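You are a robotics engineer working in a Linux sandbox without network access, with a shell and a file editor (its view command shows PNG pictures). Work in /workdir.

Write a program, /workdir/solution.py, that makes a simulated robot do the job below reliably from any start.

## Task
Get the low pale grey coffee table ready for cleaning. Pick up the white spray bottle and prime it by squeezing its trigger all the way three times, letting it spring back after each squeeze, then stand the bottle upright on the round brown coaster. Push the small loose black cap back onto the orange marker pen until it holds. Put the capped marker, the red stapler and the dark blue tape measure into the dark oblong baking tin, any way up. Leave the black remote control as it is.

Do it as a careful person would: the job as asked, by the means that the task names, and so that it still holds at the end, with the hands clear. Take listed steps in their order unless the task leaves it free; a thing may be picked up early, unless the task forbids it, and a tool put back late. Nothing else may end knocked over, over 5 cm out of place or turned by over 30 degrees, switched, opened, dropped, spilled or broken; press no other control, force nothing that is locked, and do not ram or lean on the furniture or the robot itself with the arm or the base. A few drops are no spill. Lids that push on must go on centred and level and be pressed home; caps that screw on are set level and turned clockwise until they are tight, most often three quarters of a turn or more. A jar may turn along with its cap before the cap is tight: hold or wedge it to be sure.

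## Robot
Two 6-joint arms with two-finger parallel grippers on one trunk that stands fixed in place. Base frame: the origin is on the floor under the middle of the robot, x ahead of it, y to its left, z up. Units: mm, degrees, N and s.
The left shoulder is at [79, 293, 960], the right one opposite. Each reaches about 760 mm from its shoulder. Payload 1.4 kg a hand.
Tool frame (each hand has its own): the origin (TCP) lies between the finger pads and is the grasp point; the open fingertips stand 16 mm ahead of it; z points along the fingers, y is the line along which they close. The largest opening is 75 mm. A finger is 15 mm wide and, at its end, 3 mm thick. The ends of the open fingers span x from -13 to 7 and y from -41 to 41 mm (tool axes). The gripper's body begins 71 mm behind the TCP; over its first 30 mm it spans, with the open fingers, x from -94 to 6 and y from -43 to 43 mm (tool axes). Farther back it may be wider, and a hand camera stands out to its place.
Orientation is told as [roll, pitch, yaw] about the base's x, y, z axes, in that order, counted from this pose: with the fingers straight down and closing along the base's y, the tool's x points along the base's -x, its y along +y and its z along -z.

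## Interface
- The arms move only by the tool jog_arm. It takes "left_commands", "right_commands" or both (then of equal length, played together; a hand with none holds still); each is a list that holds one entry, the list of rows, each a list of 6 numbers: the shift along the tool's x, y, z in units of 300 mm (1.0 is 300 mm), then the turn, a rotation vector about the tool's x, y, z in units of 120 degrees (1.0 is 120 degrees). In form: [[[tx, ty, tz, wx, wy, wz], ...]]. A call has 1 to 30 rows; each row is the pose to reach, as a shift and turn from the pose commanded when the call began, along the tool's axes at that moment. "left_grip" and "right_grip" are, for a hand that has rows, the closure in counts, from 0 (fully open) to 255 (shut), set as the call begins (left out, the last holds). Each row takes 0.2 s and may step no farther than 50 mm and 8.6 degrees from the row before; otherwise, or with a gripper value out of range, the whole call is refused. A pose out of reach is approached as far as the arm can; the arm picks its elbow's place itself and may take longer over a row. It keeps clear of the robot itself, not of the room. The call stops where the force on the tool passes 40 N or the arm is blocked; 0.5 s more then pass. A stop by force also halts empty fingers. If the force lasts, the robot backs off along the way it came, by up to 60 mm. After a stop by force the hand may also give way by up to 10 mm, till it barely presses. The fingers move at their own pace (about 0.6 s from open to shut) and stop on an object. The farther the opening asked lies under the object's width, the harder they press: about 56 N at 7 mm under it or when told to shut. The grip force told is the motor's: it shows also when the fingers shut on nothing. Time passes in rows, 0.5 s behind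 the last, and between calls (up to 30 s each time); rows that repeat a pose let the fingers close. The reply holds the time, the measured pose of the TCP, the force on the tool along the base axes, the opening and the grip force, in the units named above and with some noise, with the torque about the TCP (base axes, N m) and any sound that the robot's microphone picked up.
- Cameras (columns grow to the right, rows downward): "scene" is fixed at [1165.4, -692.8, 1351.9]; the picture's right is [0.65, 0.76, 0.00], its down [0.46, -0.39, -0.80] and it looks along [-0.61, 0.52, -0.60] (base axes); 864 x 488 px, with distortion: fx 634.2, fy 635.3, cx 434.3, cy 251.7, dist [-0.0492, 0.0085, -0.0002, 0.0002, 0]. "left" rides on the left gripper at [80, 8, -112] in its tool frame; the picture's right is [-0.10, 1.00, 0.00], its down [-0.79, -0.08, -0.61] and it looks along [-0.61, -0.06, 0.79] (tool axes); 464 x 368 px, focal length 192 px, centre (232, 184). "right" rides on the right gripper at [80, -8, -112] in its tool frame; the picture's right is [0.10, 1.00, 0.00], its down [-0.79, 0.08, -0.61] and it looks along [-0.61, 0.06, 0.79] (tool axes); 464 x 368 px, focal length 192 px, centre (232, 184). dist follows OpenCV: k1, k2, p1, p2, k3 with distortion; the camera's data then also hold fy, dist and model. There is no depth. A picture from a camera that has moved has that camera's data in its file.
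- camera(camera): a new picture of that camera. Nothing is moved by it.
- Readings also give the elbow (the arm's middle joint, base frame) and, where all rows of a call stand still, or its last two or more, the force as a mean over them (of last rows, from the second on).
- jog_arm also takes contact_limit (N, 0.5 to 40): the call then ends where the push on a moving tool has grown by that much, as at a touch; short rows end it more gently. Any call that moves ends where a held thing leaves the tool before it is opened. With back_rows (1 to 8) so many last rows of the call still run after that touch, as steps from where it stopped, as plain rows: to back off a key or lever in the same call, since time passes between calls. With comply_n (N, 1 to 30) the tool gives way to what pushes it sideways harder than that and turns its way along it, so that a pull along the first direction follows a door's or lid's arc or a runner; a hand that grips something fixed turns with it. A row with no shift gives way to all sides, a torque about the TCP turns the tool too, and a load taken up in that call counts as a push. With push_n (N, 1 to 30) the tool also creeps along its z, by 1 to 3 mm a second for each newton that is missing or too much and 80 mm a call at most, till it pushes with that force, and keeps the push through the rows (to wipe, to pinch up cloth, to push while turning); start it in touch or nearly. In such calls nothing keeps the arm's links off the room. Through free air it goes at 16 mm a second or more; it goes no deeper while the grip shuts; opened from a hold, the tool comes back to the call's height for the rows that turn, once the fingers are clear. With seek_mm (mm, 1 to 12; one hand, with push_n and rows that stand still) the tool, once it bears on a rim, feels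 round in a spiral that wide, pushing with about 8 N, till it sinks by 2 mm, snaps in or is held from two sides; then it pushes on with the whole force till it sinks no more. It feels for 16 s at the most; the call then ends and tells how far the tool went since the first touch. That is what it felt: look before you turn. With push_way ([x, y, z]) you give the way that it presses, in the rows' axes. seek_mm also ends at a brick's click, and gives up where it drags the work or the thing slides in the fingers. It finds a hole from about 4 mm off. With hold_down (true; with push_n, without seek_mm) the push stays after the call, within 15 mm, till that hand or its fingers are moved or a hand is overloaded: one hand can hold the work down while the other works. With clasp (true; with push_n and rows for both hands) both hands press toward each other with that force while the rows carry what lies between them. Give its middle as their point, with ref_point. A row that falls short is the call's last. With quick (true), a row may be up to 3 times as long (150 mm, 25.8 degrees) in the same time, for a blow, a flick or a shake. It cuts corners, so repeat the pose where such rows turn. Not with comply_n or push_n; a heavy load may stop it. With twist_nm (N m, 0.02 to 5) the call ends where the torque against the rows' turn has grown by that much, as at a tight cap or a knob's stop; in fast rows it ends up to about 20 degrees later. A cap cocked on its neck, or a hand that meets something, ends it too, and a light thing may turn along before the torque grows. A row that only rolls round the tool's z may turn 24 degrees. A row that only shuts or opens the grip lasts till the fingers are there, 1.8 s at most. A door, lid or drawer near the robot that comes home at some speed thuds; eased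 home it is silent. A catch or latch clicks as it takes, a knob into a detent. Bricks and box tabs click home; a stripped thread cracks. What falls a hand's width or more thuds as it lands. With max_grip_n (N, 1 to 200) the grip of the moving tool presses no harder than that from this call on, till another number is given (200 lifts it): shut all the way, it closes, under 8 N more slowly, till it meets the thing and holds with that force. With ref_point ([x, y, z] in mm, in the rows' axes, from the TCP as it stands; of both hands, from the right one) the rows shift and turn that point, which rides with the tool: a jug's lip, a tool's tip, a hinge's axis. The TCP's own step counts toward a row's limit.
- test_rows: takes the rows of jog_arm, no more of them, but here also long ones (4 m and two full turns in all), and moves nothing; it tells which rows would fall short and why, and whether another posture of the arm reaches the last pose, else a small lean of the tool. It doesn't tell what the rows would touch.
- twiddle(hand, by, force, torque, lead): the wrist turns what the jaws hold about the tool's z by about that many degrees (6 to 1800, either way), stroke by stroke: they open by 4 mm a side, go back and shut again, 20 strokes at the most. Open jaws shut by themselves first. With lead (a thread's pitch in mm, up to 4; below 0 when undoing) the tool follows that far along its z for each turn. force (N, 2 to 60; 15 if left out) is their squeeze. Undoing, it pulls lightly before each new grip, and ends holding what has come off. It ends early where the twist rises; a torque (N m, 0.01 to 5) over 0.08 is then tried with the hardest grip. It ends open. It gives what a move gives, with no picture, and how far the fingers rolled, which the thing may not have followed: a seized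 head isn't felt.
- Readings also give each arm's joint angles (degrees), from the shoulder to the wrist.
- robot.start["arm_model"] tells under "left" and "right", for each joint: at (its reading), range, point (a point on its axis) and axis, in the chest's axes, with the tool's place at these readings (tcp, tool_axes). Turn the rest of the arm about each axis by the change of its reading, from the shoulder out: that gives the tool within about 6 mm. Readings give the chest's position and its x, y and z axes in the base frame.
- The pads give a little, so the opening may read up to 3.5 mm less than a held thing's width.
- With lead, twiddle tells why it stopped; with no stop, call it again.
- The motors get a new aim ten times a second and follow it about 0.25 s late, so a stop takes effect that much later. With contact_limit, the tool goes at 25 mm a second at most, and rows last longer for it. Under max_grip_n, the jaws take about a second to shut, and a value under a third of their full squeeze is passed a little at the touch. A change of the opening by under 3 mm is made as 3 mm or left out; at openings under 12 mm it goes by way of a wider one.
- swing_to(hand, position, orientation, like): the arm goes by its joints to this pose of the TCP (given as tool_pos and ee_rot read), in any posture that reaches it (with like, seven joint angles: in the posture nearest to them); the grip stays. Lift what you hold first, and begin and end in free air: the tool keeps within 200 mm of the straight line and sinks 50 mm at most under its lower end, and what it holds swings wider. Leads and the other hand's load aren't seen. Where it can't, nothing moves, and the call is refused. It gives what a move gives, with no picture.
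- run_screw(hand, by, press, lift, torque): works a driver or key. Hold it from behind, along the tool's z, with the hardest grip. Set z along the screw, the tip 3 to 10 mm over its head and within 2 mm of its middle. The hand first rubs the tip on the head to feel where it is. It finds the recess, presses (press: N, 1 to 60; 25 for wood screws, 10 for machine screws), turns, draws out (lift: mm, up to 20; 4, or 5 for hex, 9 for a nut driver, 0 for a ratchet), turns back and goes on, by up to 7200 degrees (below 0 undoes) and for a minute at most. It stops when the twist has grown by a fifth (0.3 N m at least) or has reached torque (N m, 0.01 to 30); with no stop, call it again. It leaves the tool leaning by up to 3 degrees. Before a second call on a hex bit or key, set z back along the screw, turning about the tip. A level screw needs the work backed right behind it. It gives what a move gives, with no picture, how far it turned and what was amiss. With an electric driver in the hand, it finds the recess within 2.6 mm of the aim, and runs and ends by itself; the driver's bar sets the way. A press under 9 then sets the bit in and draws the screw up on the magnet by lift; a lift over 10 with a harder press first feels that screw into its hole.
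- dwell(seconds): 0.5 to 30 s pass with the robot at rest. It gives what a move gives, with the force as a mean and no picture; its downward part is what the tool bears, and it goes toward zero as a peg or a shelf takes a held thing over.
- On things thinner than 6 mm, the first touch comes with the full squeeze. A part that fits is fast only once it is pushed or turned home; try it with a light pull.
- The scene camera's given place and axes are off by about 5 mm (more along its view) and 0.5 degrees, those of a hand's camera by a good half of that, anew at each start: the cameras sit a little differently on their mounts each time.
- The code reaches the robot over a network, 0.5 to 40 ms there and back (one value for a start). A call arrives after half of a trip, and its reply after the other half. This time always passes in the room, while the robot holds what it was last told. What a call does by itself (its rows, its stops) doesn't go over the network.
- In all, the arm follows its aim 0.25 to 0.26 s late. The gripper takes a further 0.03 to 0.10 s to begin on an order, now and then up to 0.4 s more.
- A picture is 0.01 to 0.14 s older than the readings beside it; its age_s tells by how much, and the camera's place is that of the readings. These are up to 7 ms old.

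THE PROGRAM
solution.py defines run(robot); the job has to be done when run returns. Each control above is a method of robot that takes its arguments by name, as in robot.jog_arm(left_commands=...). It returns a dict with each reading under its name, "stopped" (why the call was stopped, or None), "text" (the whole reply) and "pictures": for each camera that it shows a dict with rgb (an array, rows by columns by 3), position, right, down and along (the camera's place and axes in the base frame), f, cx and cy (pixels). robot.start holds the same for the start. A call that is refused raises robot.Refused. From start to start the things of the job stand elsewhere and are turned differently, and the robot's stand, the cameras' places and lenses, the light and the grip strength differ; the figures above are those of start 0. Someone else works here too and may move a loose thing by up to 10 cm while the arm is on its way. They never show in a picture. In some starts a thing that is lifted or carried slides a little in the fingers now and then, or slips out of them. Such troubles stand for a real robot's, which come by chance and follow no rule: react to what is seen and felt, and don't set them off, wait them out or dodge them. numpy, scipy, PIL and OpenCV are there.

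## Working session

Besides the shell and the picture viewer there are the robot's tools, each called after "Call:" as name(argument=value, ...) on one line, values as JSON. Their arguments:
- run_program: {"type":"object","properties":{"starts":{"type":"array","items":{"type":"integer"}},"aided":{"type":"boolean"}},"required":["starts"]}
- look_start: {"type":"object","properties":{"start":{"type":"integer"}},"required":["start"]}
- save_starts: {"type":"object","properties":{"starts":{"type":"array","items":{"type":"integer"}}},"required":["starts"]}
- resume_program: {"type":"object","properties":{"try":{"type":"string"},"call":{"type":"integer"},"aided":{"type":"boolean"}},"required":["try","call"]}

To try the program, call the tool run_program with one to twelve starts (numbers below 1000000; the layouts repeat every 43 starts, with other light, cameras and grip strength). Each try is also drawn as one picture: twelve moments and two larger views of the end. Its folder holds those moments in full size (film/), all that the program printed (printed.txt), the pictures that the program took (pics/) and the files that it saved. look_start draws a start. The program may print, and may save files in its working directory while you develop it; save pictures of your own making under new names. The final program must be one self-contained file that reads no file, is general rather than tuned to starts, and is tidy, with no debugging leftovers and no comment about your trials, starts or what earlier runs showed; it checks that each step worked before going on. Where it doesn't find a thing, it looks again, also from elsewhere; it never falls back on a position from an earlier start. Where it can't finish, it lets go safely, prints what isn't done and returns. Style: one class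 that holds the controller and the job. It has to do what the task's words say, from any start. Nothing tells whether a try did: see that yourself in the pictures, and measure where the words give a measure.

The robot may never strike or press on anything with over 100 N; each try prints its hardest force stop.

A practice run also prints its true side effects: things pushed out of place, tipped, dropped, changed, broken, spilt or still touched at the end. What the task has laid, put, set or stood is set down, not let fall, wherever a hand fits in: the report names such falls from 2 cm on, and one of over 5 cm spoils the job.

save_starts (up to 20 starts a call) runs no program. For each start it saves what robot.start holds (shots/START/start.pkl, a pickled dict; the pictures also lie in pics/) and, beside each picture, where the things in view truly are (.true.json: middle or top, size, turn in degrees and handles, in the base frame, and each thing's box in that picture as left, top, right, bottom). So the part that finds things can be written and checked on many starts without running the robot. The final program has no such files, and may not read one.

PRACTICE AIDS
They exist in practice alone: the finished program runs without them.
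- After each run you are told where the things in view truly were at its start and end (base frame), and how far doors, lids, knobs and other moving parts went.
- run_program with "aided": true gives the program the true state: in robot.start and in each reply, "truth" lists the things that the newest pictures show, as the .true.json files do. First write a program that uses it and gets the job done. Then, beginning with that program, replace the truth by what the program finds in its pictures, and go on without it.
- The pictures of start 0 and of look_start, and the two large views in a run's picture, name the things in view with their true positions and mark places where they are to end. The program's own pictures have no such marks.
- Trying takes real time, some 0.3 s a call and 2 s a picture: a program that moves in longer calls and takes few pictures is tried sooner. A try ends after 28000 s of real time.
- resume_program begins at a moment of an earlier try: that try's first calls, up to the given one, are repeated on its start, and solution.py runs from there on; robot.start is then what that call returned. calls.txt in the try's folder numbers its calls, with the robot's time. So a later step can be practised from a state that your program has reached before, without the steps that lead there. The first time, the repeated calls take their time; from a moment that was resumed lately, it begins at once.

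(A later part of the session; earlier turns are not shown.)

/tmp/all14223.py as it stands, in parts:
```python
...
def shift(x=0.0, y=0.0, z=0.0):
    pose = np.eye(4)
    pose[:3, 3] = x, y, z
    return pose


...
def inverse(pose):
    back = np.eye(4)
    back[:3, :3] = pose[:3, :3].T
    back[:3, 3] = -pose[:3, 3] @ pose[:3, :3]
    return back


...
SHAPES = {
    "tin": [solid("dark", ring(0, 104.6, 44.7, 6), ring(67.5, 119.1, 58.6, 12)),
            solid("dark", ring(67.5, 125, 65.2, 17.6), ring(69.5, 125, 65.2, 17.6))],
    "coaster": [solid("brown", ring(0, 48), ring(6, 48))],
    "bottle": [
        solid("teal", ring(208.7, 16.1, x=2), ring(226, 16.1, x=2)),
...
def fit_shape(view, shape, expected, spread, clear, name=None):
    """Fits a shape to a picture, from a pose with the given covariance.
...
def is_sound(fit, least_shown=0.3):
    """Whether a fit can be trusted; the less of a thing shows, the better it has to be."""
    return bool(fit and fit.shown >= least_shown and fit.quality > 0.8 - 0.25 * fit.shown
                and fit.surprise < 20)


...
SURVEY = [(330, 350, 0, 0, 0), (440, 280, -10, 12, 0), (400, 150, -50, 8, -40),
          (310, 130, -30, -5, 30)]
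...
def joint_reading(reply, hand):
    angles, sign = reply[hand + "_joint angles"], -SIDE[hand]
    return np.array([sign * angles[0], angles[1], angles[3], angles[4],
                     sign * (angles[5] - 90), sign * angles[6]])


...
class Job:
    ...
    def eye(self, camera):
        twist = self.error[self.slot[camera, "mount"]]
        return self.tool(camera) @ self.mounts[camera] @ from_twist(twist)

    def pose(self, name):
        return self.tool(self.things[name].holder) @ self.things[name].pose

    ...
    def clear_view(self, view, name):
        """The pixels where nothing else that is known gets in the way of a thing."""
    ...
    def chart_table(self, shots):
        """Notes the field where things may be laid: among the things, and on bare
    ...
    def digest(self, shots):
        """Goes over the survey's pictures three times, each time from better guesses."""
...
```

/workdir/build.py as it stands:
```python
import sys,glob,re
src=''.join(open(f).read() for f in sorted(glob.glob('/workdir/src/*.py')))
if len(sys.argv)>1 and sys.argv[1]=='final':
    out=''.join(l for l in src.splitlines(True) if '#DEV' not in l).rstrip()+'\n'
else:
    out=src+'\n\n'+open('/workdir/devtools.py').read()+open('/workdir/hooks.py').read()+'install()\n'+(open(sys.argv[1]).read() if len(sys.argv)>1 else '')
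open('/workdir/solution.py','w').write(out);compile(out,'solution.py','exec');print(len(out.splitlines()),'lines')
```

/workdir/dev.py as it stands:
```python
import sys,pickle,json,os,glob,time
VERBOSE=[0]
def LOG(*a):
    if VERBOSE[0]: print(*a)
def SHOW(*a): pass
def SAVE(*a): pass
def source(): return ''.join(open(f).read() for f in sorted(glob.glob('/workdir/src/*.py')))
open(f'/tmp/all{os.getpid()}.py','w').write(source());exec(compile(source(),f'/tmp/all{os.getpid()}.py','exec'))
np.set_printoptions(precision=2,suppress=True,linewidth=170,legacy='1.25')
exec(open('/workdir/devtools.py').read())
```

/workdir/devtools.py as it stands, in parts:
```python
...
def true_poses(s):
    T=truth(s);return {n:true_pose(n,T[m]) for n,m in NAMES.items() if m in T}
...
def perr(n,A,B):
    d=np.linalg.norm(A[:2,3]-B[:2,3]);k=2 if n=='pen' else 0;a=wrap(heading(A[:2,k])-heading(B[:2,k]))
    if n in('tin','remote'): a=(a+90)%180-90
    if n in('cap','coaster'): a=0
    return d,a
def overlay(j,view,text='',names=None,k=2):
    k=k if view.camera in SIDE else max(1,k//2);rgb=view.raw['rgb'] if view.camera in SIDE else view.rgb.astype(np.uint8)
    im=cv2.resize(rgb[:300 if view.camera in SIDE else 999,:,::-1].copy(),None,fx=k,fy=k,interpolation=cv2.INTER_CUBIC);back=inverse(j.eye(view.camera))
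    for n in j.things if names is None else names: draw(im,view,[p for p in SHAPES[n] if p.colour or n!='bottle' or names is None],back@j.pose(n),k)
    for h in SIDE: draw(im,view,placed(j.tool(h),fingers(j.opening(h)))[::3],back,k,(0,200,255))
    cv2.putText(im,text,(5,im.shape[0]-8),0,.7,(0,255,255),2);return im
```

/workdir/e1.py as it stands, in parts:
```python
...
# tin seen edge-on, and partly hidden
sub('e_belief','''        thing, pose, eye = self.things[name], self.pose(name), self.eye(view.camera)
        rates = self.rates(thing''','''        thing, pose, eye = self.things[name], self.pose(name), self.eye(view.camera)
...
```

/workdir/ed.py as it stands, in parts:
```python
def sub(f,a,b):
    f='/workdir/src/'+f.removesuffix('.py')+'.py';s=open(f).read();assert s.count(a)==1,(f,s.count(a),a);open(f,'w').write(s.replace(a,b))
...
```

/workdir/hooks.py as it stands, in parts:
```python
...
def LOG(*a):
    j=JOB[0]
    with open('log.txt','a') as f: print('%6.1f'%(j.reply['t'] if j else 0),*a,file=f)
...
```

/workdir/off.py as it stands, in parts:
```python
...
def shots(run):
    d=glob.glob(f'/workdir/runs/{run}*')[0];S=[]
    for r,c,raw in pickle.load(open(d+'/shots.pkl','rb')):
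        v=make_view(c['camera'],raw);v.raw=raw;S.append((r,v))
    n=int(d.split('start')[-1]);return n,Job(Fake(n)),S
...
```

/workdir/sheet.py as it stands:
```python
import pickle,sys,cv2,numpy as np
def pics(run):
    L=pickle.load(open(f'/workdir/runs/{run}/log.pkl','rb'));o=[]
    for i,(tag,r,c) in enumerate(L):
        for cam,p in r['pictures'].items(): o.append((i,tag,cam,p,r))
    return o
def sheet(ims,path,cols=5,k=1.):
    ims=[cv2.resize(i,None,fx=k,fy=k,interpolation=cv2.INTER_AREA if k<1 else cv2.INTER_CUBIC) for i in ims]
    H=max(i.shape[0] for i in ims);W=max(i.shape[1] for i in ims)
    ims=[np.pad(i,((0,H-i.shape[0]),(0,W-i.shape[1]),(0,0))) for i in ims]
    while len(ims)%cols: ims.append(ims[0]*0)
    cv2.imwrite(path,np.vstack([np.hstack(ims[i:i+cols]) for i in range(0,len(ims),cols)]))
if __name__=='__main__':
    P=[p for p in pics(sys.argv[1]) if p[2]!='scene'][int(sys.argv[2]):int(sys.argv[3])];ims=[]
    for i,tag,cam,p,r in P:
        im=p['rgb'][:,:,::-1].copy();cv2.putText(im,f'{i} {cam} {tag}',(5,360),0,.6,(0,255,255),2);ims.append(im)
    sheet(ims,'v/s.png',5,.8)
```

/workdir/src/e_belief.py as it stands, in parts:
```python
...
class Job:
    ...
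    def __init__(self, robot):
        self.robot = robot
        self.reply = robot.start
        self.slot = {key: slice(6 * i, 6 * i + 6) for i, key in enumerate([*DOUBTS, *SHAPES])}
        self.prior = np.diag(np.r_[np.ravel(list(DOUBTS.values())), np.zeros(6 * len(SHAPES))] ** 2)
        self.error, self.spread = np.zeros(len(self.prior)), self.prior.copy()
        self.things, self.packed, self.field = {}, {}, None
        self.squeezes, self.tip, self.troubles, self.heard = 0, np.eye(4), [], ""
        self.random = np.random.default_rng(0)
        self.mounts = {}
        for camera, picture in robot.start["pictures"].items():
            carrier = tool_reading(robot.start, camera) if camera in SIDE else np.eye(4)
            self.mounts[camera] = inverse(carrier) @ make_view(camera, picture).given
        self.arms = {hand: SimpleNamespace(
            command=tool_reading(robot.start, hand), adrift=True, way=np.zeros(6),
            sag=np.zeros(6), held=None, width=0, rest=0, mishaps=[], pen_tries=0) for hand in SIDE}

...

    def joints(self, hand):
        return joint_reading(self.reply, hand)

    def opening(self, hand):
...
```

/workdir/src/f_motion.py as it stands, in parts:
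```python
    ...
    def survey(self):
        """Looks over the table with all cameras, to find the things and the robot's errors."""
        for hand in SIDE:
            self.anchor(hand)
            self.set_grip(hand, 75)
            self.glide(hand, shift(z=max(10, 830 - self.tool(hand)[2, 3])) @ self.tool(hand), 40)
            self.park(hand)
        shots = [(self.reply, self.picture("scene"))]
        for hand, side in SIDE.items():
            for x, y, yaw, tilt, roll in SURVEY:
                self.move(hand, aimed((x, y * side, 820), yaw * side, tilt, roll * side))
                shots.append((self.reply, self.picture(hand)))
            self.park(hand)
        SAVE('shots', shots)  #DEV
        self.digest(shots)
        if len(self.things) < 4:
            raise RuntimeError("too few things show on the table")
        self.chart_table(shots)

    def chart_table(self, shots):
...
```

```bash
cd /workdir && cat devtools.py | head -60; ls *.py | tr '\n' ' '; ls runs/*/shots.pkl | sed 's/runs.//;s/.shots.pkl//' | tr '\n' ' '; ls shots | tr '\n' ' '
```

```text
NAMES={'bottle':'spray bottle','coaster':'coaster','pen':'marker pen','cap':'marker cap','tin':'loaf tin','stapler':'stapler','tape':'tape measure','remote':'remote control'}
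def truth(s):
    T={}
    for c in ['left','right','scene']:
        for t in json.load(open(f'/workdir/shots/{s}/pics/000_{c}.true.json'))['things']: T[t['name']]=t
    return T
def true_pose(n,t):
    c=t['centre']
    if n=='pen': return shift(*c)@turn(Z,t['yaw'])@turn(X,90)
    if n=='cap': return shift(*c[:2],467.5)
    return shift(c[0],c[1],452)@turn(Z,t['yaw'])
def true_poses(s):
    T=truth(s);return {n:true_pose(n,T[m]) for n,m in NAMES.items() if m in T}
def draw(im,view,shape,seen,k=1,col=(0,255,0),off=(0,0)):
    for p in shape:
        c=carry(seen,p.points)
        if c[:,2].min()>5:
            h=cv2.convexHull(((project(view,c)-off+.5)*k-.5).astype(np.float32));cv2.polylines(im,[np.rint(np.clip(h,-9999,9999)*16).astype(np.int32)],True,col,1,cv2.LINE_AA,4)
def perr(n,A,B):
    d=np.linalg.norm(A[:2,3]-B[:2,3]);k=2 if n=='pen' else 0;a=wrap(heading(A[:2,k])-heading(B[:2,k]))
    if n in('tin','remote'): a=(a+90)%180-90
    if n in('cap','coaster'): a=0
    return d,a
def overlay(j,view,text='',names=None,k=2):
    k=k if view.camera in SIDE else max(1,k//2);rgb=view.raw['rgb'] if view.camera in SIDE else view.rgb.astype(np.uint8)
    im=cv2.resize(rgb[:300 if view.camera in SIDE else 999,:,::-1].copy(),None,fx=k,fy=k,interpolation=cv2.INTER_CUBIC);back=inverse(j.eye(view.camera))
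    for n in j.things if names is None else names: draw(im,view,[p for p in SHAPES[n] if p.colour or n!='bottle' or names is None],back@j.pose(n),k)
    for h in SIDE: draw(im,view,placed(j.tool(h),fingers(j.opening(h)))[::3],back,k,(0,200,255))
    cv2.putText(im,text,(5,im.shape[0]-8),0,.7,(0,255,255),2);return im
anchor.py batch.py build.py calib0.py colstat.py cov1.py crop.py dev.py devtools.py drv.py drv2.py e1.py e2.py e3.py e4.py e5.py ed.py edg.py ends.py ends2.py errfit.py errmodel.py fing.py fing2.py fric.py fric2.py grip0.py grip1.py hooks.py kin0.py lib0.py look1.py mont.py off.py ovs.py perpic.py rect.py sfm.py shapefit.py shapes0.py sheet.py sol_028.py solution.py stiff0.py t_a.py t_carry.py t_cov.py t_d1.py t_d2.py t_dbg.py t_dbg2.py t_dig.py t_fall.py t_gain.py t_gap.py t_job.py t_job2.py t_lost.py t_lu.py t_lu2.py t_lu3.py t_m2.py t_m3.py t_m4.py t_mate.py t_nib.py t_piv.py t_s3.py t_scene.py t_sq.py t_tip.py t_tr.py t_x.py tab.py tab2.py x1.py x10.py x11.py x2.py x3.py x4.py x5.py x6.py x7.py x8.py x9.py zoom.py 010_start0 010_start2 010_start3 010_start5 015_start0 015_start2 016_start0 021_start0 021_start1 021_start2 021_start4 022_start0 022_start2 022_start5 022_start6 024_start1 024_start4 024_start5 024_start6 026_start13 026_start20 026_start3 026_start4 027_start20 027_start3 027_start7 027_start8 028_start11 028_start12 028_start14 028_start15 028_start16 028_start17 028_start18 028_start9 029_start11 029_start12 029_start15 029_start17 029_start18 029_start9 030_start0 030_start1 030_start10 030_start13 030_start17 030_start2 030_start3 030_start4 030_start5 030_start6 031_start0 031_start19 031_start21 031_start22 031_start23 031_start24 031_start3 031_start5 035_start20 035_start25 035_start26 035_start27 035_start28 035_start29 035_start7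 035_start8 036_start43 036_start44 036_start45 036_start47 036_start49 036_start52 036_start53 036_start54 036_start55 036_start56 0 1 10 11 12 13 14 15 16 17 18 19 2 20 21 22 23 24 25 26 27 28 29 3 4 43 44 45 47 49 5 52 53 54 55 56 6 7 8 9 
```

```bash
cd /workdir && cat t_dig.py; cat > t_d54.py <<'E'
from off import *
VERBOSE[0]=1
n,j,S=shots('036_start54');t=time.time();j.digest(S);print(time.time()-t)
T=true_poses(n)
for k in T:
    print(k, T[k][:2,3], perr(k,j.pose(k),T[k]) if k in j.things else None)
E
OMP_NUM_THREADS=1 timeout 300 python t_d54.py | cut -c1-150 | awk 'NR<=110 || /elect|sightings/ || NR>330' | head -190
```

```text
from off import *
import sys
for run in sys.argv[1:]:
    n,j,S=shots(run);T=true_poses(n);t=time.time();L=[]
    import dev;dev.LOG=None
    j.digest.__func__.__globals__['LOG']=lambda *a: L.append(a) if a[0] in('elect',) else None
    j.digest(S)
    print(run,'%.0fs'%(time.time()-t),' '.join('%s %s'%(k,'%.1f/%.0f(%d)'%(*perr(k,j.pose(k),T[k]),j.things[k].sightings) if k in j.things else 'MISSING') for k in T))
    for a in L:
        if len(a[2])!=1: print('   ',*a)
seek scene bottle 1.02 (array([565.,  20., 452.]), 64)
match scene bottle (1.0, 1.0, 0.2)
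seek scene stapler 0.95 (array([ 307., -299.,  452.]), -5)
match scene stapler (0.9, 1.0, 0.0)
seek scene pen 0.97 (array([ 342., -143.,  459.]), 15)
match scene pen (0.94, 1.0, 0.2)
seek scene coaster 0.44 (array([ 567., -268.,  452.]), -1)
seek scene tin 0.39 (array([296.,  57., 452.]), 166)
match left fingers (0.94, 1.0, 1.5)
match left bottle None
match left stapler None
match left pen None
seek left coaster 0.48 (array([427., -30., 452.]), 3)
seek left tin 0.51 (array([328.,  62., 452.]), 169)
match left fingers (0.84, 1.0, 0.1)
match left bottle None
match left stapler None
match left pen None
seek left coaster 0.46 (array([ 610., -289.,  452.]), -1)
seek left tin 0.48 (array([745., 562., 452.]), 91)
match left fingers (0.75, 1.0, 0.1)
match left bottle None
match left stapler None
match left pen None
seek left coaster 0.89 (array([ 632., -157.,  452.]), -2)
match left coaster (0.88, 0.85, 1.3)
seek left tin 0.71 (array([323., -13., 452.]), -10)
match left tin (0.48, 0.57, 2.0)
match left fingers (0.97, 1.0, 0.0)
match left tin (0.96, 0.96, 4.6)
match left coaster (1.0, 0.48, 2.7)
match left bottle None
match left stapler (0.92, 0.36, 15.4)
match left pen (1.0, 0.95, 2.5)
match left bottle None
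nib 0.0 0.0
match right fingers (0.84, 1.0, 2.1)
match right tin None
match right coaster (1.0, 1.0, 0.8)
match right bottle None
match right stapler (0.92, 0.87, 0.5)
match right pen (0.97, 1.0, 2.9)
match right tin (0.99, 0.92, 4.4)
match right bottle None
nib 0.05 0.05
match right fingers (0.81, 1.0, 1.6)
match right tin (1.0, 0.41, 2.4)
match right coaster (1.0, 1.0, 1.3)
match right bottle None
match right stapler None
match right pen (0.84, 0.22, 0.2)
match right bottle None
match right stapler None
match right pen (0.84, 0.22, 0.2)
match right fingers (0.96, 1.0, 1.3)
match right tin (0.68, 0.66, 3.5)
match right coaster (1.0, 1.0, 18.1)
match right bottle (0.94, 1.0, 4.2)
match right stapler None
match right pen (0.98, 0.71, 0.4)
match right stapler None
nib 0.14 0.19
match right fingers (0.82, 1.0, 0.1)
match right tin (0.8, 0.94, 0.7)
match right coaster (1.0, 1.0, 0.7)
match right bottle (0.81, 1.0, 1.1)
match right stapler None
match right pen (0.95, 1.0, 0.8)
match right stapler None
nib 0.19 0.35
sightings {'bottle': 3, 'stapler': 3, 'pen': 5, 'coaster': 6, 'tin': 5}
match scene tin (0.88, 0.8, 1.8)
match scene coaster (1.0, 0.52, 0.9)
match scene bottle (1.0, 1.0, 0.3)
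match scene stapler (0.91, 1.0, 0.3)
match scene pen (0.98, 0.76, 0.0)
nib 0.08 0.35
match left fingers (0.94, 1.0, 0.0)
match left tin (0.88, 0.71, 1.7)
match left coaster (1.0, 0.64, 0.6)
match left bottle (0.72, 1.0, 5.8)
match left stapler None
match left pen (0.98, 0.62, 0.1)
match left stapler None
nib 0.04 0.35
match left fingers (0.84, 1.0, 0.0)
match left tin (0.77, 0.4, 2.0)
match left coaster (1.0, 0.56, 0.1)
match left bottle (0.9, 1.0, 4.0)
match left stapler None
match left pen (1.0, 0.35, 0.1)
match left stapler None
nib 0.07 0.35
match left fingers (0.75, 1.0, 0.0)
match left tin (0.98, 0.57, 0.7)
match left coaster (1.0, 0.7, 0.7)
match left bottle (1.0, 0.25, 0.5)
match left stapler (0.91, 0.93, 0.6)
match left pen (1.0, 1.0, 0.5)
match left bottle (1.0, 0.28, 0.5)
nib 0.05 0.35
match left fingers (0.98, 1.0, 0.0)
match left tin (0.95, 1.0, 0.6)
match left coaster (1.0, 0.48, 0.4)
match left bottle None
match left stapler (0.92, 0.36, 0.0)
match left pen (1.0, 1.0, 0.1)
match left bottle None
nib -0.01 0.34
match right fingers (0.84, 1.0, 0.0)
sightings {'bottle': 5, 'stapler': 4, 'pen': 8, 'coaster': 9, 'tin': 8}
elect bottle [(1.79, 574.0, 9.0, 64)]
elect stapler [(0.88, 319.0, -311.0, -5)]
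elect pen [(2.26, 353.0, -153.0, 15)]
elect coaster [(2.38, 605.0, -135.0, -6)]
elect tin [(0.83, 306.0, 8.0, -10), (-0.52, 727.0, 189.0, 91), (0.65, 298.0, 9.0, 169), (-0.3, 714.0, 401.0, 91)]
elect tape [(2.53, 398.0, 213.0, -92), (2.66, 399.0, 204.0, -89), (2.42, 395.0, 210.0, 90)]
elect remote [(2.26, 611.0, -301.0, 60), (2.16, 619.0, -306.0, 60)]
elect cap [(-0.52, 154.0, -392.0, -1), (1.08, 235.0, -98.0, 0)]
sightings {'bottle': 5, 'stapler': 4, 'pen': 8, 'coaster': 9, 'tin': 8, 'tape': 9, 'remote': 8, 'cap': 4}
```

```bash
cd /workdir && cat > t_d54.py <<'E'
from off import *
n,j,S=shots('036_start54');j.digest(S)
ims=[]
for r,v in S:
    j.reply=r
    im=overlay(j,v,names=['tin'],k=2)
    d=v.maps[5]; d=np.clip((d-d.min())/(d.max()-d.min())*255,0,255).astype(np.uint8)
    ims.append(cv2.resize(im,(696,450)))
cv2.imwrite('v/o.jpg',np.vstack([np.hstack(ims[i:i+3]) for i in (0,3,6)]))
E
OMP_NUM_THREADS=1 timeout 300 python t_d54.py
```

```text
(no output)
```

View /workdir/v/o.jpg

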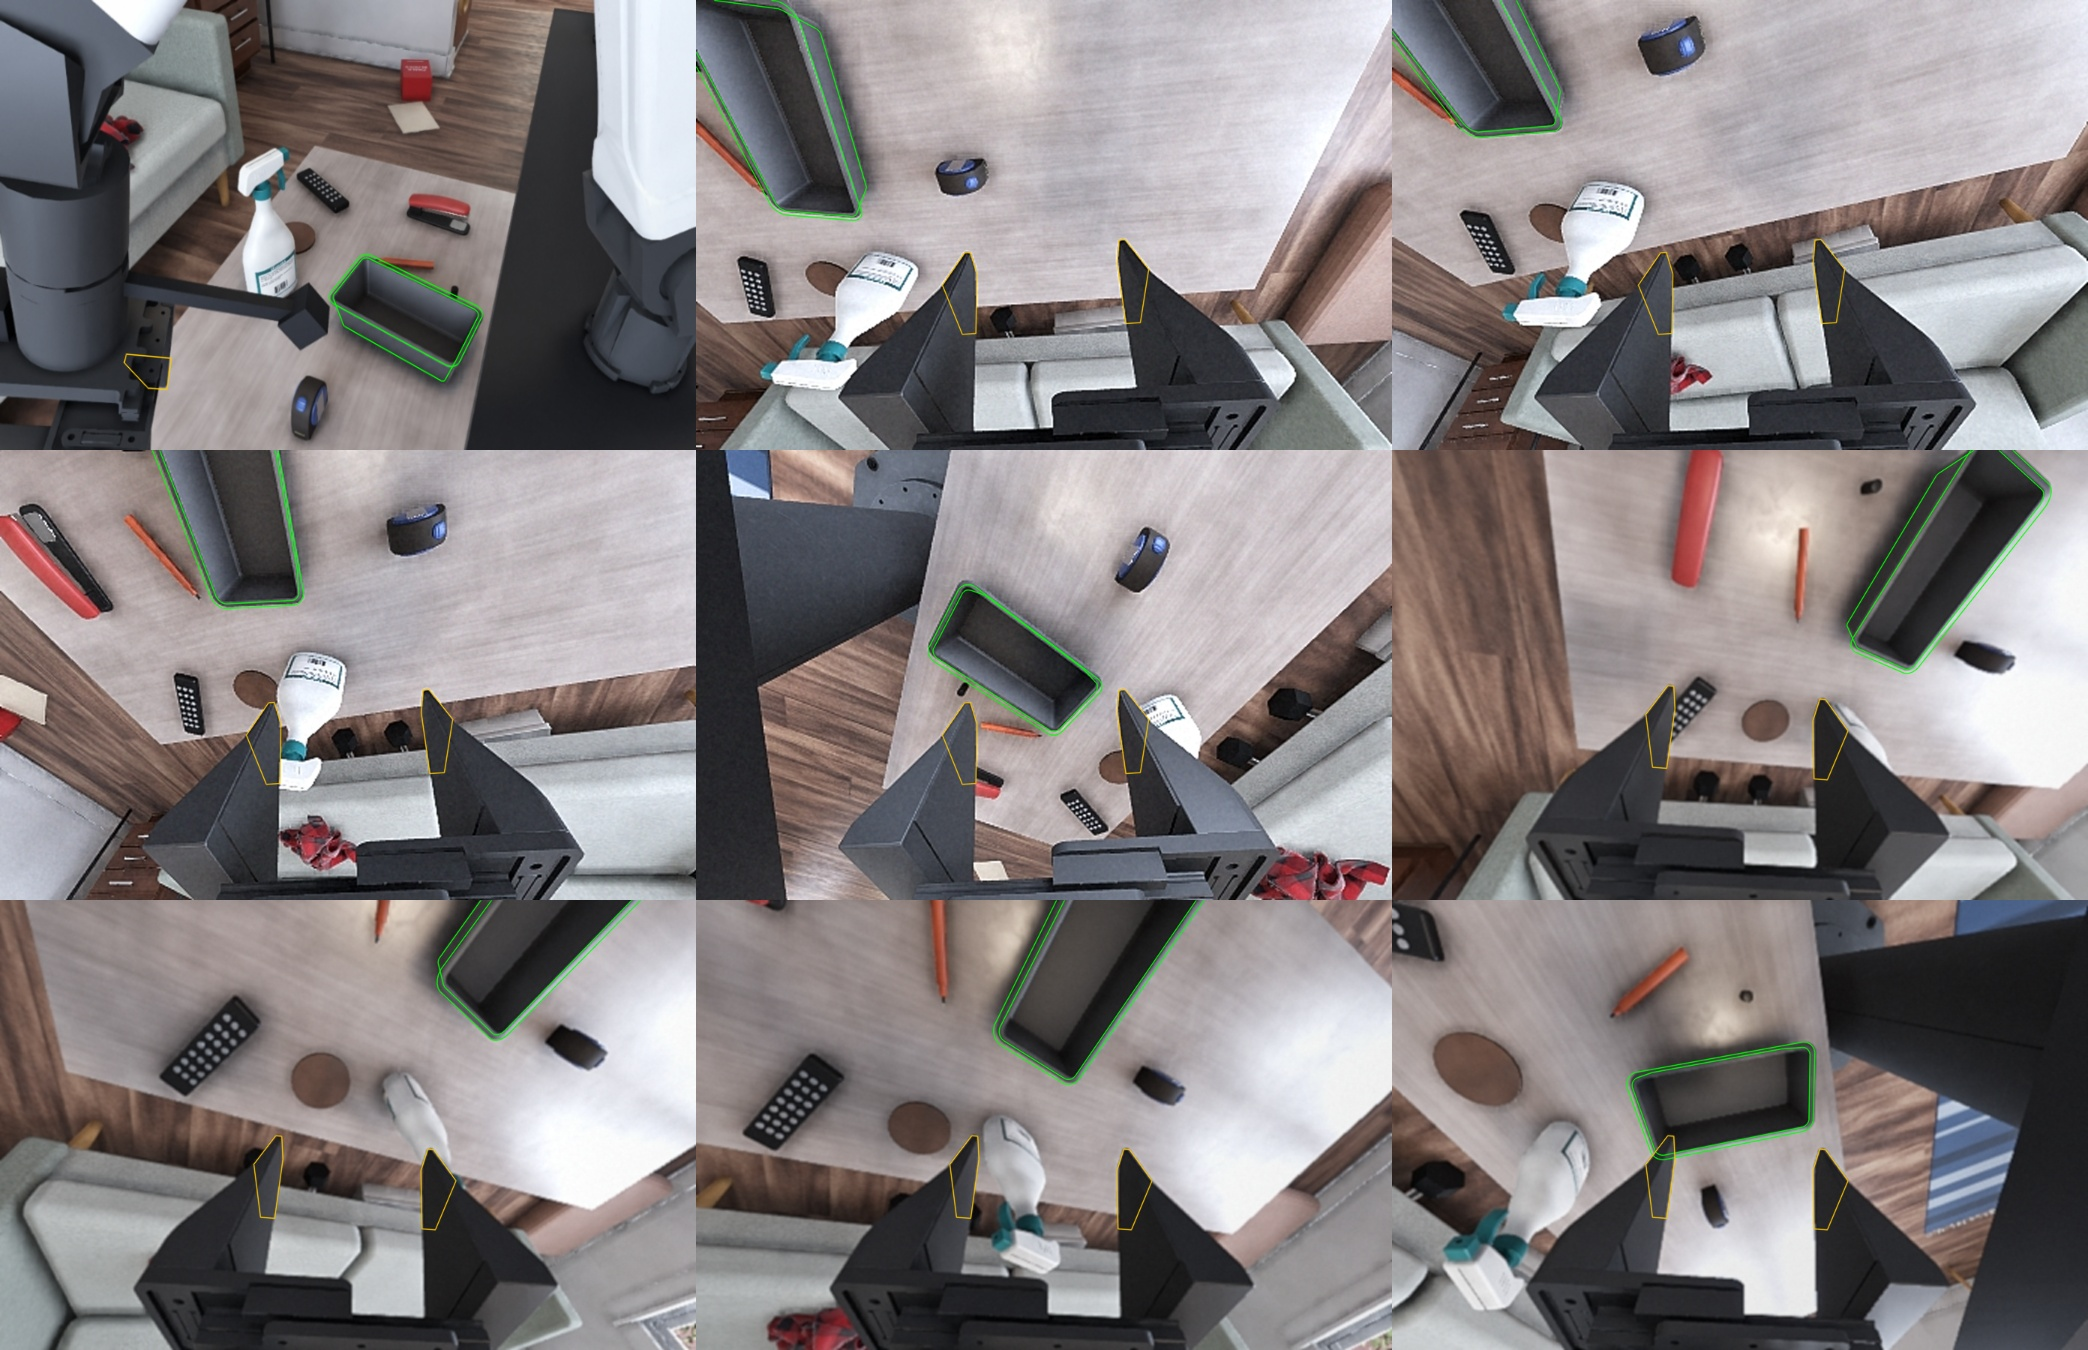

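```bash
cd /workdir && cat > t_ord.py <<'E'
from off import *
from multiprocessing import Pool
def one(run):
    out=[]
    for name in ('fwd','rev','rot5','rot3'):
        n,j,S=shots(run);T=true_poses(n);t=time.time()
        S={'fwd':S,'rev':S[::-1],'rot5':S[5:]+S[:5],'rot3':S[3:]+S[:3]}[name]
        try: j.digest(S)
        except Exception as e: out.append(f'{run} {name} EXC {e!r}');continue
        cams={}
        for j.reply,v in S:
            for k in j.things:
                f=fit_shape(v,SHAPES[k],inverse(j.eye(v.camera))@j.pose(k),np.diag([1,1,1,9,9,9]),j.clear_view(v,k),k)
                cams[v.camera]=cams.get(v.camera,0)+is_sound(f)
        bad=[f'{k}:MISSING' if k not in j.things else '%s:%.0f/%.0f'%(k,*perr(k,j.pose(k),T[k])) for k in T if k not in j.things or perr(k,j.pose(k),T[k])[0]>14 or (abs(perr(k,j.pose(k),T[k])[1])>10 and k!='tape')]
        out.append(f"{run} {name} {time.time()-t:.0f}s total {sum(t.sightings for t in j.things.values())} min {min([t.sightings for t in j.things.values()],default=0)} {cams.get('scene')},{cams.get('left')},{cams.get('right')} {' '.join(bad)}")
    return out
runs=sorted(d.split('/')[1] for d in glob.glob('runs/*/shots.pkl') if d[5:8]>='028')
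with Pool(2) as p:
    for o in p.imap(one,runs): print('\n'.join(o),flush=True)
E
OMP_NUM_THREADS=1 timeout 3000 python t_ord.py > ord.txt 2>&1; wc -l ord.txt
```

```text
Still running in the background as job /tmp/bash_jobs.1000/ad84c8e79703 (pid 15187).
```

```bash
cd /workdir; wc -l ord.txt; cat /tmp/bash_jobs.1000/ad84c8e79703/rc 2>/dev/null; pgrep -af t_ord | head; awk 'NF>8' ord.txt | head -60; echo; head -12 ord.txt
```

```text
200 ord.txt
0
028_start11 rev 9s total 53 min 3 8,25,26 cap:15/0 tape:16/-178
028_start11 rot5 9s total 5 min 2 2,1,6 bottle:MISSING coaster:MISSING pen:14/-3 cap:14/0 tin:MISSING stapler:MISSING tape:MISSING remote:MISSING
028_start11 rot3 10s total 50 min 1 8,25,25 bottle:15/-1 coaster:15/0 pen:15/-3 cap:15/0 tin:16/-0 stapler:16/-0 tape:16/180 remote:17/-0
028_start12 rev 9s total 58 min 4 7,24,28 bottle:18/-1 coaster:17/0 pen:19/-4 cap:17/0 tin:19/-0 stapler:16/-0 tape:19/0
028_start12 rot5 9s total 58 min 4 7,24,28 tin:15/-0
028_start14 rev 9s total 49 min 2 6,21,24 bottle:14/0 coaster:16/0 pen:15/-2 cap:16/0 stapler:16/-0
028_start14 rot5 9s total 49 min 2 6,21,24 coaster:17/0 pen:16/-2 cap:18/0 stapler:17/-0 tape:17/-0
028_start14 rot3 8s total 20 min 2 3,9,11 bottle:MISSING coaster:MISSING pen:MISSING cap:63/0 tin:70/-3 stapler:59/-3 tape:69/-3
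028_start17 fwd 8s total 55 min 5 6,21,28 bottle:MISSING
028_start17 rot5 9s total 52 min 5 6,20,28 bottle:MISSING
028_start9 rot5 9s total 52 min 4 4,25,25 bottle:32/-0 coaster:30/0 pen:30/-2 cap:29/0 tin:31/-0 stapler:27/-0 tape:31/2
028_start9 rot3 8s total 52 min 4 3,25,26 bottle:17/1 coaster:16/0 tape:15/1
029_start11 fwd 8s total 58 min 4 8,25,26 coaster:14/0 stapler:15/-1 remote:16/-0
029_start11 rot5 9s total 11 min 2 3,1,7 bottle:MISSING coaster:MISSING pen:15/-3 cap:15/0 tin:MISSING stapler:14/1 tape:MISSING remote:MISSING
029_start11 rot3 9s total 55 min 2 8,25,26 bottle:18/-1 coaster:20/0 pen:20/-3 cap:19/0 tin:22/0 stapler:21/-0 tape:19/-0 remote:21/-0
029_start12 rev 9s total 58 min 4 7,24,28 bottle:18/-1 coaster:17/0 pen:19/-3 cap:18/0 tin:19/-0 stapler:16/-0 tape:19/0
029_start12 rot5 9s total 58 min 4 7,24,28 coaster:14/0 tin:16/-0 tape:14/0
029_start9 rot5 9s total 51 min 4 3,25,25 bottle:32/-1 coaster:30/0 pen:30/-3 cap:28/0 tin:32/-0 stapler:27/-0 tape:32/2
029_start9 rot3 9s total 51 min 4 3,25,25 bottle:16/1 tape:14/2
030_start0 rev 10s total 51 min 4 8,22,25 bottle:23/1 coaster:22/0 pen:18/-1 cap:17/0 tin:17/1 stapler:16/2 tape:18/-180 remote:21/1
030_start0 rot5 9s total 56 min 4 8,22,25 bottle:31/2 coaster:28/0 pen:23/-0 cap:25/0 tin:27/2 stapler:17/2 tape:32/2 remote:19/2
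030_start0 rot3 9s total 51 min 3 8,23,25 bottle:20/1 coaster:21/0 pen:26/-1 cap:26/0 tin:27/1 stapler:28/2 tape:27/1 remote:24/1
030_start1 rot5 9s total 58 min 3 8,22,30 stapler:14/0
030_start10 rev 9s total 54 min 2 5,25,25 bottle:28/1 coaster:27/0 pen:26/-2 cap:25/0 tin:24/0 stapler:24/-0 tape:27/180 remote:27/0
030_start10 rot5 9s total 52 min 2 5,25,25 bottle:15/1
030_start13 rev 12s total 58 min 3 8,25,25 tin:16/-0 stapler:14/-0 tape:14/0 remote:15/-0
030_start17 rot5 9s total 58 min 3 8,22,30 stapler:14/0
030_start2 fwd 9s total 54 min 3 7,25,24 bottle:16/2 coaster:16/0 tape:14/2 remote:16/0
030_start2 rev 9s total 55 min 3 7,25,24 bottle:25/2 coaster:24/0 pen:20/-1 cap:19/0 tin:18/1 stapler:19/1 tape:23/2 remote:23/1
030_start2 rot5 9s total 56 min 3 7,26,24 bottle:20/1 coaster:20/0 pen:19/-2 cap:18/0 tin:16/1 stapler:18/0 tape:19/1 remote:20/0
030_start3 rev 10s total 50 min 2 8,23,22 bottle:37/-1 coaster:39/0 pen:40/-2 cap:39/0 tin:36/1 stapler:40/-0 tape:39/0 remote:39/-0
030_start3 rot5 10s total 52 min 3 8,24,22 bottle:24/0 coaster:28/0 pen:29/-2 cap:27/0 tin:26/1 stapler:30/-0 tape:25/1 remote:30/0
030_start4 rev 9s total 59 min 3 5,30,27 bottle:32/-1 coaster:29/0 pen:23/-5 cap:20/0 tin:23/-1 stapler:26/-1 tape:22/-2 remote:32/-2
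030_start4 rot5 9s total 61 min 6 6,30,27 bottle:23/-0 coaster:25/0 pen:23/-4 cap:21/0 tin:19/-1 stapler:25/-1 tape:19/178 remote:27/-1
030_start4 rot3 9s total 61 min 6 5,30,26 bottle:17/0 coaster:15/0 pen:16/-3 cap:15/0 tin:16/1 stapler:15/1 tape:19/-0
030_start5 rev 10s total 24 min 3 4,6,15 bottle:MISSING cap:MISSING tin:24/0 tape:22/1
030_start5 rot5 9s total 50 min 3 7,21,24 bottle:21/-0 coaster:23/0 pen:22/-2 cap:22/0 tin:24/0 stapler:21/-0 tape:24/2
030_start6 rev 8s total 52 min 3 7,24,24 bottle:20/1 coaster:16/0 pen:17/-1 cap:21/0 tin:23/2 stapler:19/2 tape:26/180
030_start6 rot5 9s total 55 min 3 7,24,24 bottle:29/1 coaster:24/0 pen:23/-1 cap:24/0 tin:26/2 stapler:21/1 tape:31/180
030_start6 rot3 8s total 55 min 3 7,24,24 coaster:17/0 pen:18/-1 cap:19/0 tin:20/3 stapler:21/1 tape:15/179
031_start0 rev 8s total 53 min 4 8,22,25 bottle:24/1 coaster:23/0 pen:19/-1 cap:17/0 tin:18/1 stapler:18/2 tape:19/-180 remote:23/1
031_start0 rot5 8s total 54 min 4 8,22,25 bottle:37/2 coaster:32/0 pen:26/-0 cap:29/0 tin:31/2 stapler:19/2 tape:36/2 remote:22/2
031_start0 rot3 8s total 52 min 4 8,22,25 bottle:20/1 coaster:21/0 pen:24/-1 cap:24/0 tin:25/1 stapler:27/1 tape:24/1 remote:24/1
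031_start19 rev 8s total 46 min 3 2,24,22 stapler:MISSING
031_start21 fwd 7s total 40 min 1 0,22,24 bottle:MISSING coaster:31/0 pen:25/-1 cap:25/0 tin:27/1 stapler:19/1 tape:30/-178 remote:26/1
031_start21 rev 7s total 45 min 1 0,24,26 bottle:20/0 coaster:19/0 pen:20/-2 cap:19/0 tin:19/-0 stapler:18/-0 tape:18/179 remote:18/-1
031_start21 rot5 7s total 49 min 1 0,25,27 bottle:22/1 coaster:23/0 pen:23/-2 cap:22/0 tin:25/0 stapler:22/-0 tape:23/1 remote:24/-0
031_start23 rev 7s total 53 min 2 7,25,25 bottle:28/1 coaster:29/0 pen:24/-2 cap:22/0 tin:26/1 stapler:22/2 tape:21/-180 remote:30/1
031_start23 rot5 7s total 39 min 2 7,12,21 bottle:17/1 coaster:19/0 pen:21/-2 cap:22/0 tin:21/0 stapler:24/1 tape:19/1 remote:MISSING
031_start23 rot3 7s total 58 min 4 8,25,25 bottle:15/1 coaster:15/0 pen:15/-3 cap:15/0 tin:16/0 stapler:15/1 tape:16/0 remote:15/0
031_start24 rot5 8s total 43 min 2 7,13,23 tin:MISSING
031_start24 rot3 7s total 49 min 2 8,15,27 bottle:42/-1 coaster:43/0 pen:46/-3 cap:46/0 tin:38/-1 stapler:50/-1 tape:40/180 remote:44/-1
031_start3 rev 8s total 49 min 2 8,24,22 bottle:34/-0 coaster:36/0 pen:36/-2 cap:35/0 tin:32/1 stapler:36/-0 tape:35/1 remote:35/-0
031_start3 rot5 8s total 51 min 2 8,24,22 bottle:27/-0 coaster:31/0 pen:32/-1 cap:30/0 tin:29/1 stapler:34/0 tape:27/1 remote:33/0
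031_start5 rev 7s total 23 min 2 4,13,17 bottle:MISSING cap:MISSING tin:19/0 tape:21/179
031_start5 rot5 8s total 47 min 3 6,21,24 bottle:21/-0 coaster:23/0 pen:22/-2 cap:21/0 tin:28/0 stapler:20/-0 tape:24/2
035_start20 fwd 7s total 49 min 3 6,20,24 coaster:14/0 pen:16/-2 cap:17/0 stapler:MISSING
035_start20 rev 7s total 51 min 2 7,20,24 bottle:23/-2 coaster:26/0 pen:26/-1 cap:25/0 tin:21/1 stapler:26/1 tape:20/-180
035_start20 rot3 7s total 53 min 2 7,20,25 stapler:15/-0
035_start25 fwd 7s total 50 min 7 6,21,23 bottle:MISSING remote:MISSING

028_start11 fwd 9s total 57 min 3 8,25,26 
028_start11 rev 9s total 53 min 3 8,25,26 cap:15/0 tape:16/-178
028_start11 rot5 9s total 5 min 2 2,1,6 bottle:MISSING coaster:MISSING pen:14/-3 cap:14/0 tin:MISSING stapler:MISSING tape:MISSING remote:MISSING
028_start11 rot3 10s total 50 min 1 8,25,25 bottle:15/-1 coaster:15/0 pen:15/-3 cap:15/0 tin:16/-0 stapler:16/-0 tape:16/180 remote:17/-0
028_start12 fwd 9s total 58 min 4 7,24,28 
028_start12 rev 9s total 58 min 4 7,24,28 bottle:18/-1 coaster:17/0 pen:19/-4 cap:17/0 tin:19/-0 stapler:16/-0 tape:19/0
028_start12 rot5 9s total 58 min 4 7,24,28 tin:15/-0
028_start12 rot3 9s total 55 min 2 7,24,28 
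028_start14 fwd 9s total 46 min 2 6,21,24 
028_start14 rev 9s total 49 min 2 6,21,24 bottle:14/0 coaster:16/0 pen:15/-2 cap:16/0 stapler:16/-0
028_start14 rot5 9s total 49 min 2 6,21,24 coaster:17/0 pen:16/-2 cap:18/0 stapler:17/-0 tape:17/-0
028_start14 rot3 8s total 20 min 2 3,9,11 bottle:MISSING coaster:MISSING pen:MISSING cap:63/0 tin:70/-3 stapler:59/-3 tape:69/-3
```

```bash
cd /workdir && cp -r src src_036 && cat ed.py && cat > e6.py <<'E'
from ed import *
sub('e_belief','''        self.error, self.spread = np.zeros(len(self.prior)), self.prior.copy()
        self.things, self.packed, self.field = {}, {}, None
''','''        self.forget()
        self.packed, self.field = {}, None
''')
sub('e_belief','''    def joints(self, hand):
        return joint_reading(self.reply, hand)
''','''    def forget(self):
        self.error, self.spread, self.things = np.zeros(len(self.prior)), self.prior.copy(), {}

    def joints(self, hand):
        return joint_reading(self.reply, hand)
''')
sub('f_motion','''        self.digest(shots)
        if len(self.things) < 4:
            raise RuntimeError("too few things show on the table")
        self.chart_table(shots)
''','''        self.interpret(shots)
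        self.chart_table(shots)

    def interpret(self, shots):
        """Digests the survey's pictures in several orders and keeps the best supported
        outcome, since a false match early on spoils the matches after it."""
        (scene, *views), outcomes = shots, []
        crossed = views[len(SURVEY):] + views[:len(SURVEY)]
        for order in (shots, [scene, *crossed], [scene, *views[::-1]], [scene, *crossed[::-1]],
                      [*views[::-1], scene]):
            self.forget()
            self.digest(order)
            score = sum(min(thing.sightings, 6) + 2 for thing in self.things.values())
            LOG('outcome', score, len(self.things))  #DEV
            outcomes.append((score - len(outcomes), self.error, self.spread, self.things))
            if score >= 57:
                break
        score, self.error, self.spread, self.things = max(outcomes, key=lambda outcome: outcome[0])
        if score < 25:
            self.forget()
            raise RuntimeError("too few things show on the table")
''')
E
python e6.py && cat > t_ord.py <<'E'
from off import *
from multiprocessing import Pool
def one(run):
    n,j,S=shots(run);T=true_poses(n);t=time.time();L=[]
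    j.digest.__func__.__globals__['LOG']=lambda *a: L.append(a[1:]) if a[0]=='outcome' else None
    try: j.interpret(S)
    except Exception as e: return f'{run} EXC {e!r} {L}'
    d=np.median([j.pose(k)[:2,3]-T[k][:2,3] for k in T if k in j.things],axis=0)
    bad=[f'{k}:MISSING' if k not in j.things else '%s:%.0f/%.0f'%(k,*perr(k,shift(*-d)@j.pose(k),T[k])) for k in T if k not in j.things or perr(k,shift(*-d)@j.pose(k),T[k])[0]>12 or (abs(perr(k,j.pose(k),T[k])[1])>10 and k!='tape')]
    return f"{run} {time.time()-t:.0f}s {L} off {d.round()} {' '.join(bad)}"
runs=sorted(d.split('/')[1] for d in glob.glob('runs/*/shots.pkl') if d[5:8]>=sys.argv[1])
with Pool(2) as p:
    for o in p.imap(one,runs): print(o,flush=True)
E
OMP_NUM_THREADS=1 timeout 570 python t_ord.py 030 2>&1 | cut -c1-170
```

```text
def sub(f,a,b):
    f='/workdir/src/'+f.removesuffix('.py')+'.py';s=open(f).read();assert s.count(a)==1,(f,s.count(a),a);open(f,'w').write(s.replace(a,b))
def cut(f,a,z,b):
    """replace from a up to (not including) z"""
    f='/workdir/src/'+f.removesuffix('.py')+'.py';s=open(f).read();assert s.count(a)==1,(f,s.count(a),a);i=s.index(a);k=len(s) if z is None else s.index(z,i+1);open(f,'w').write(s[:i]+b+s[k:])
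030_start0 12s [(60, 8)] off [-2.  5.] 
030_start1 12s [(57, 8)] off [ 5. -2.] 
030_start10 11s [(60, 8)] off [ 2. -1.] 
030_start13 12s [(60, 8)] off [-2.  6.] 
030_start17 11s [(57, 8)] off [ 5. -2.] 
030_start2 12s [(58, 8)] off [-5. 12.] 
030_start3 12s [(57, 8)] off [-3. -3.] 
030_start4 12s [(64, 8)] off [-0.  5.] 
030_start5 11s [(59, 8)] off [ 1. -3.] 
030_start6 11s [(60, 8)] off [ 4. -5.] 
031_start0 10s [(60, 8)] off [-3.  5.] 
031_start19 10s [(58, 8)] off [ 4. -0.] 
031_start21 21s [(48, 7), (58, 8)] off [22. 13.] 
031_start22 10s [(58, 8)] off [-1.  0.] 
031_start23 10s [(59, 8)] off [-4. -8.] 
031_start24 12s [(58, 8)] off [-3. -0.] 
031_start3 44s [(55, 8), (56, 8), (56, 8), (57, 8)] off [-3. -2.] 
031_start5 12s [(58, 8)] off [ 3. -5.] 
035_start20 21s [(53, 7), (57, 8)] off [-4.  7.] 
035_start25 23s [(48, 6), (64, 8)] off [ 3. -1.] 
035_start26 54s [(24, 4), (55, 8), (54, 8), (54, 8), (54, 8)] off [2. 1.] 
035_start27 13s [(62, 8)] off [-5. -1.] 
035_start28 56s [(48, 7), (47, 7), (47, 7), (47, 7), (53, 8)] off [ 0. 10.] 
035_start29 13s [(57, 8)] off [ 24. -18.] 
035_start7 12s [(59, 8)] off [-4. -1.] 
035_start8 11s [(63, 8)] off [1. 0.] 
036_start43 12s [(60, 8)] off [-3.  8.] 
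036_start44 12s [(61, 8)] off [-1. -8.] 
036_start45 12s [(59, 8)] off [-5. -3.] 
036_start47 12s [(63, 8)] off [11.  9.] 
036_start49 11s [(60, 8)] off [2. 2.] 
036_start52 12s [(63, 8)] off [10. -0.] 
036_start53 11s [(61, 8)] off [-4.  1.] 
036_start54 11s [(59, 8)] off [ 5. -2.] 
036_start55 12s [(61, 8)] off [-4. -9.] 
036_start56 11s [(57, 8)] off [-5. -3.] 
```

```bash
cd /workdir && python build.py && cat ends2.py | head -30 && python ends2.py 036 1
```

```text
2395 lines
import sys,glob,cv2,numpy as np
ims=[]
for d in sorted(glob.glob(f'/workdir/runs/{sys.argv[1]}_*')):
    fs=sorted(f for f in glob.glob(d+'/pics/*.png') if 'scene' not in f)
    for k in map(int,sys.argv[2:] or [1]):
        c=cv2.imread(fs[-k]);c=np.clip(255*(c/255.)**.7,0,255).astype(np.uint8);cv2.putText(c,d.split('_')[-1]+' '+fs[-k].split('/')[-1],(5,22),0,.6,(0,255,255),2);ims.append(c)
while len(ims)%4: ims.append(ims[0]*0)
cv2.imwrite('/workdir/v/o.jpg',np.vstack([np.hstack(ims[i:i+4]) for i in range(0,len(ims),4)]))
```

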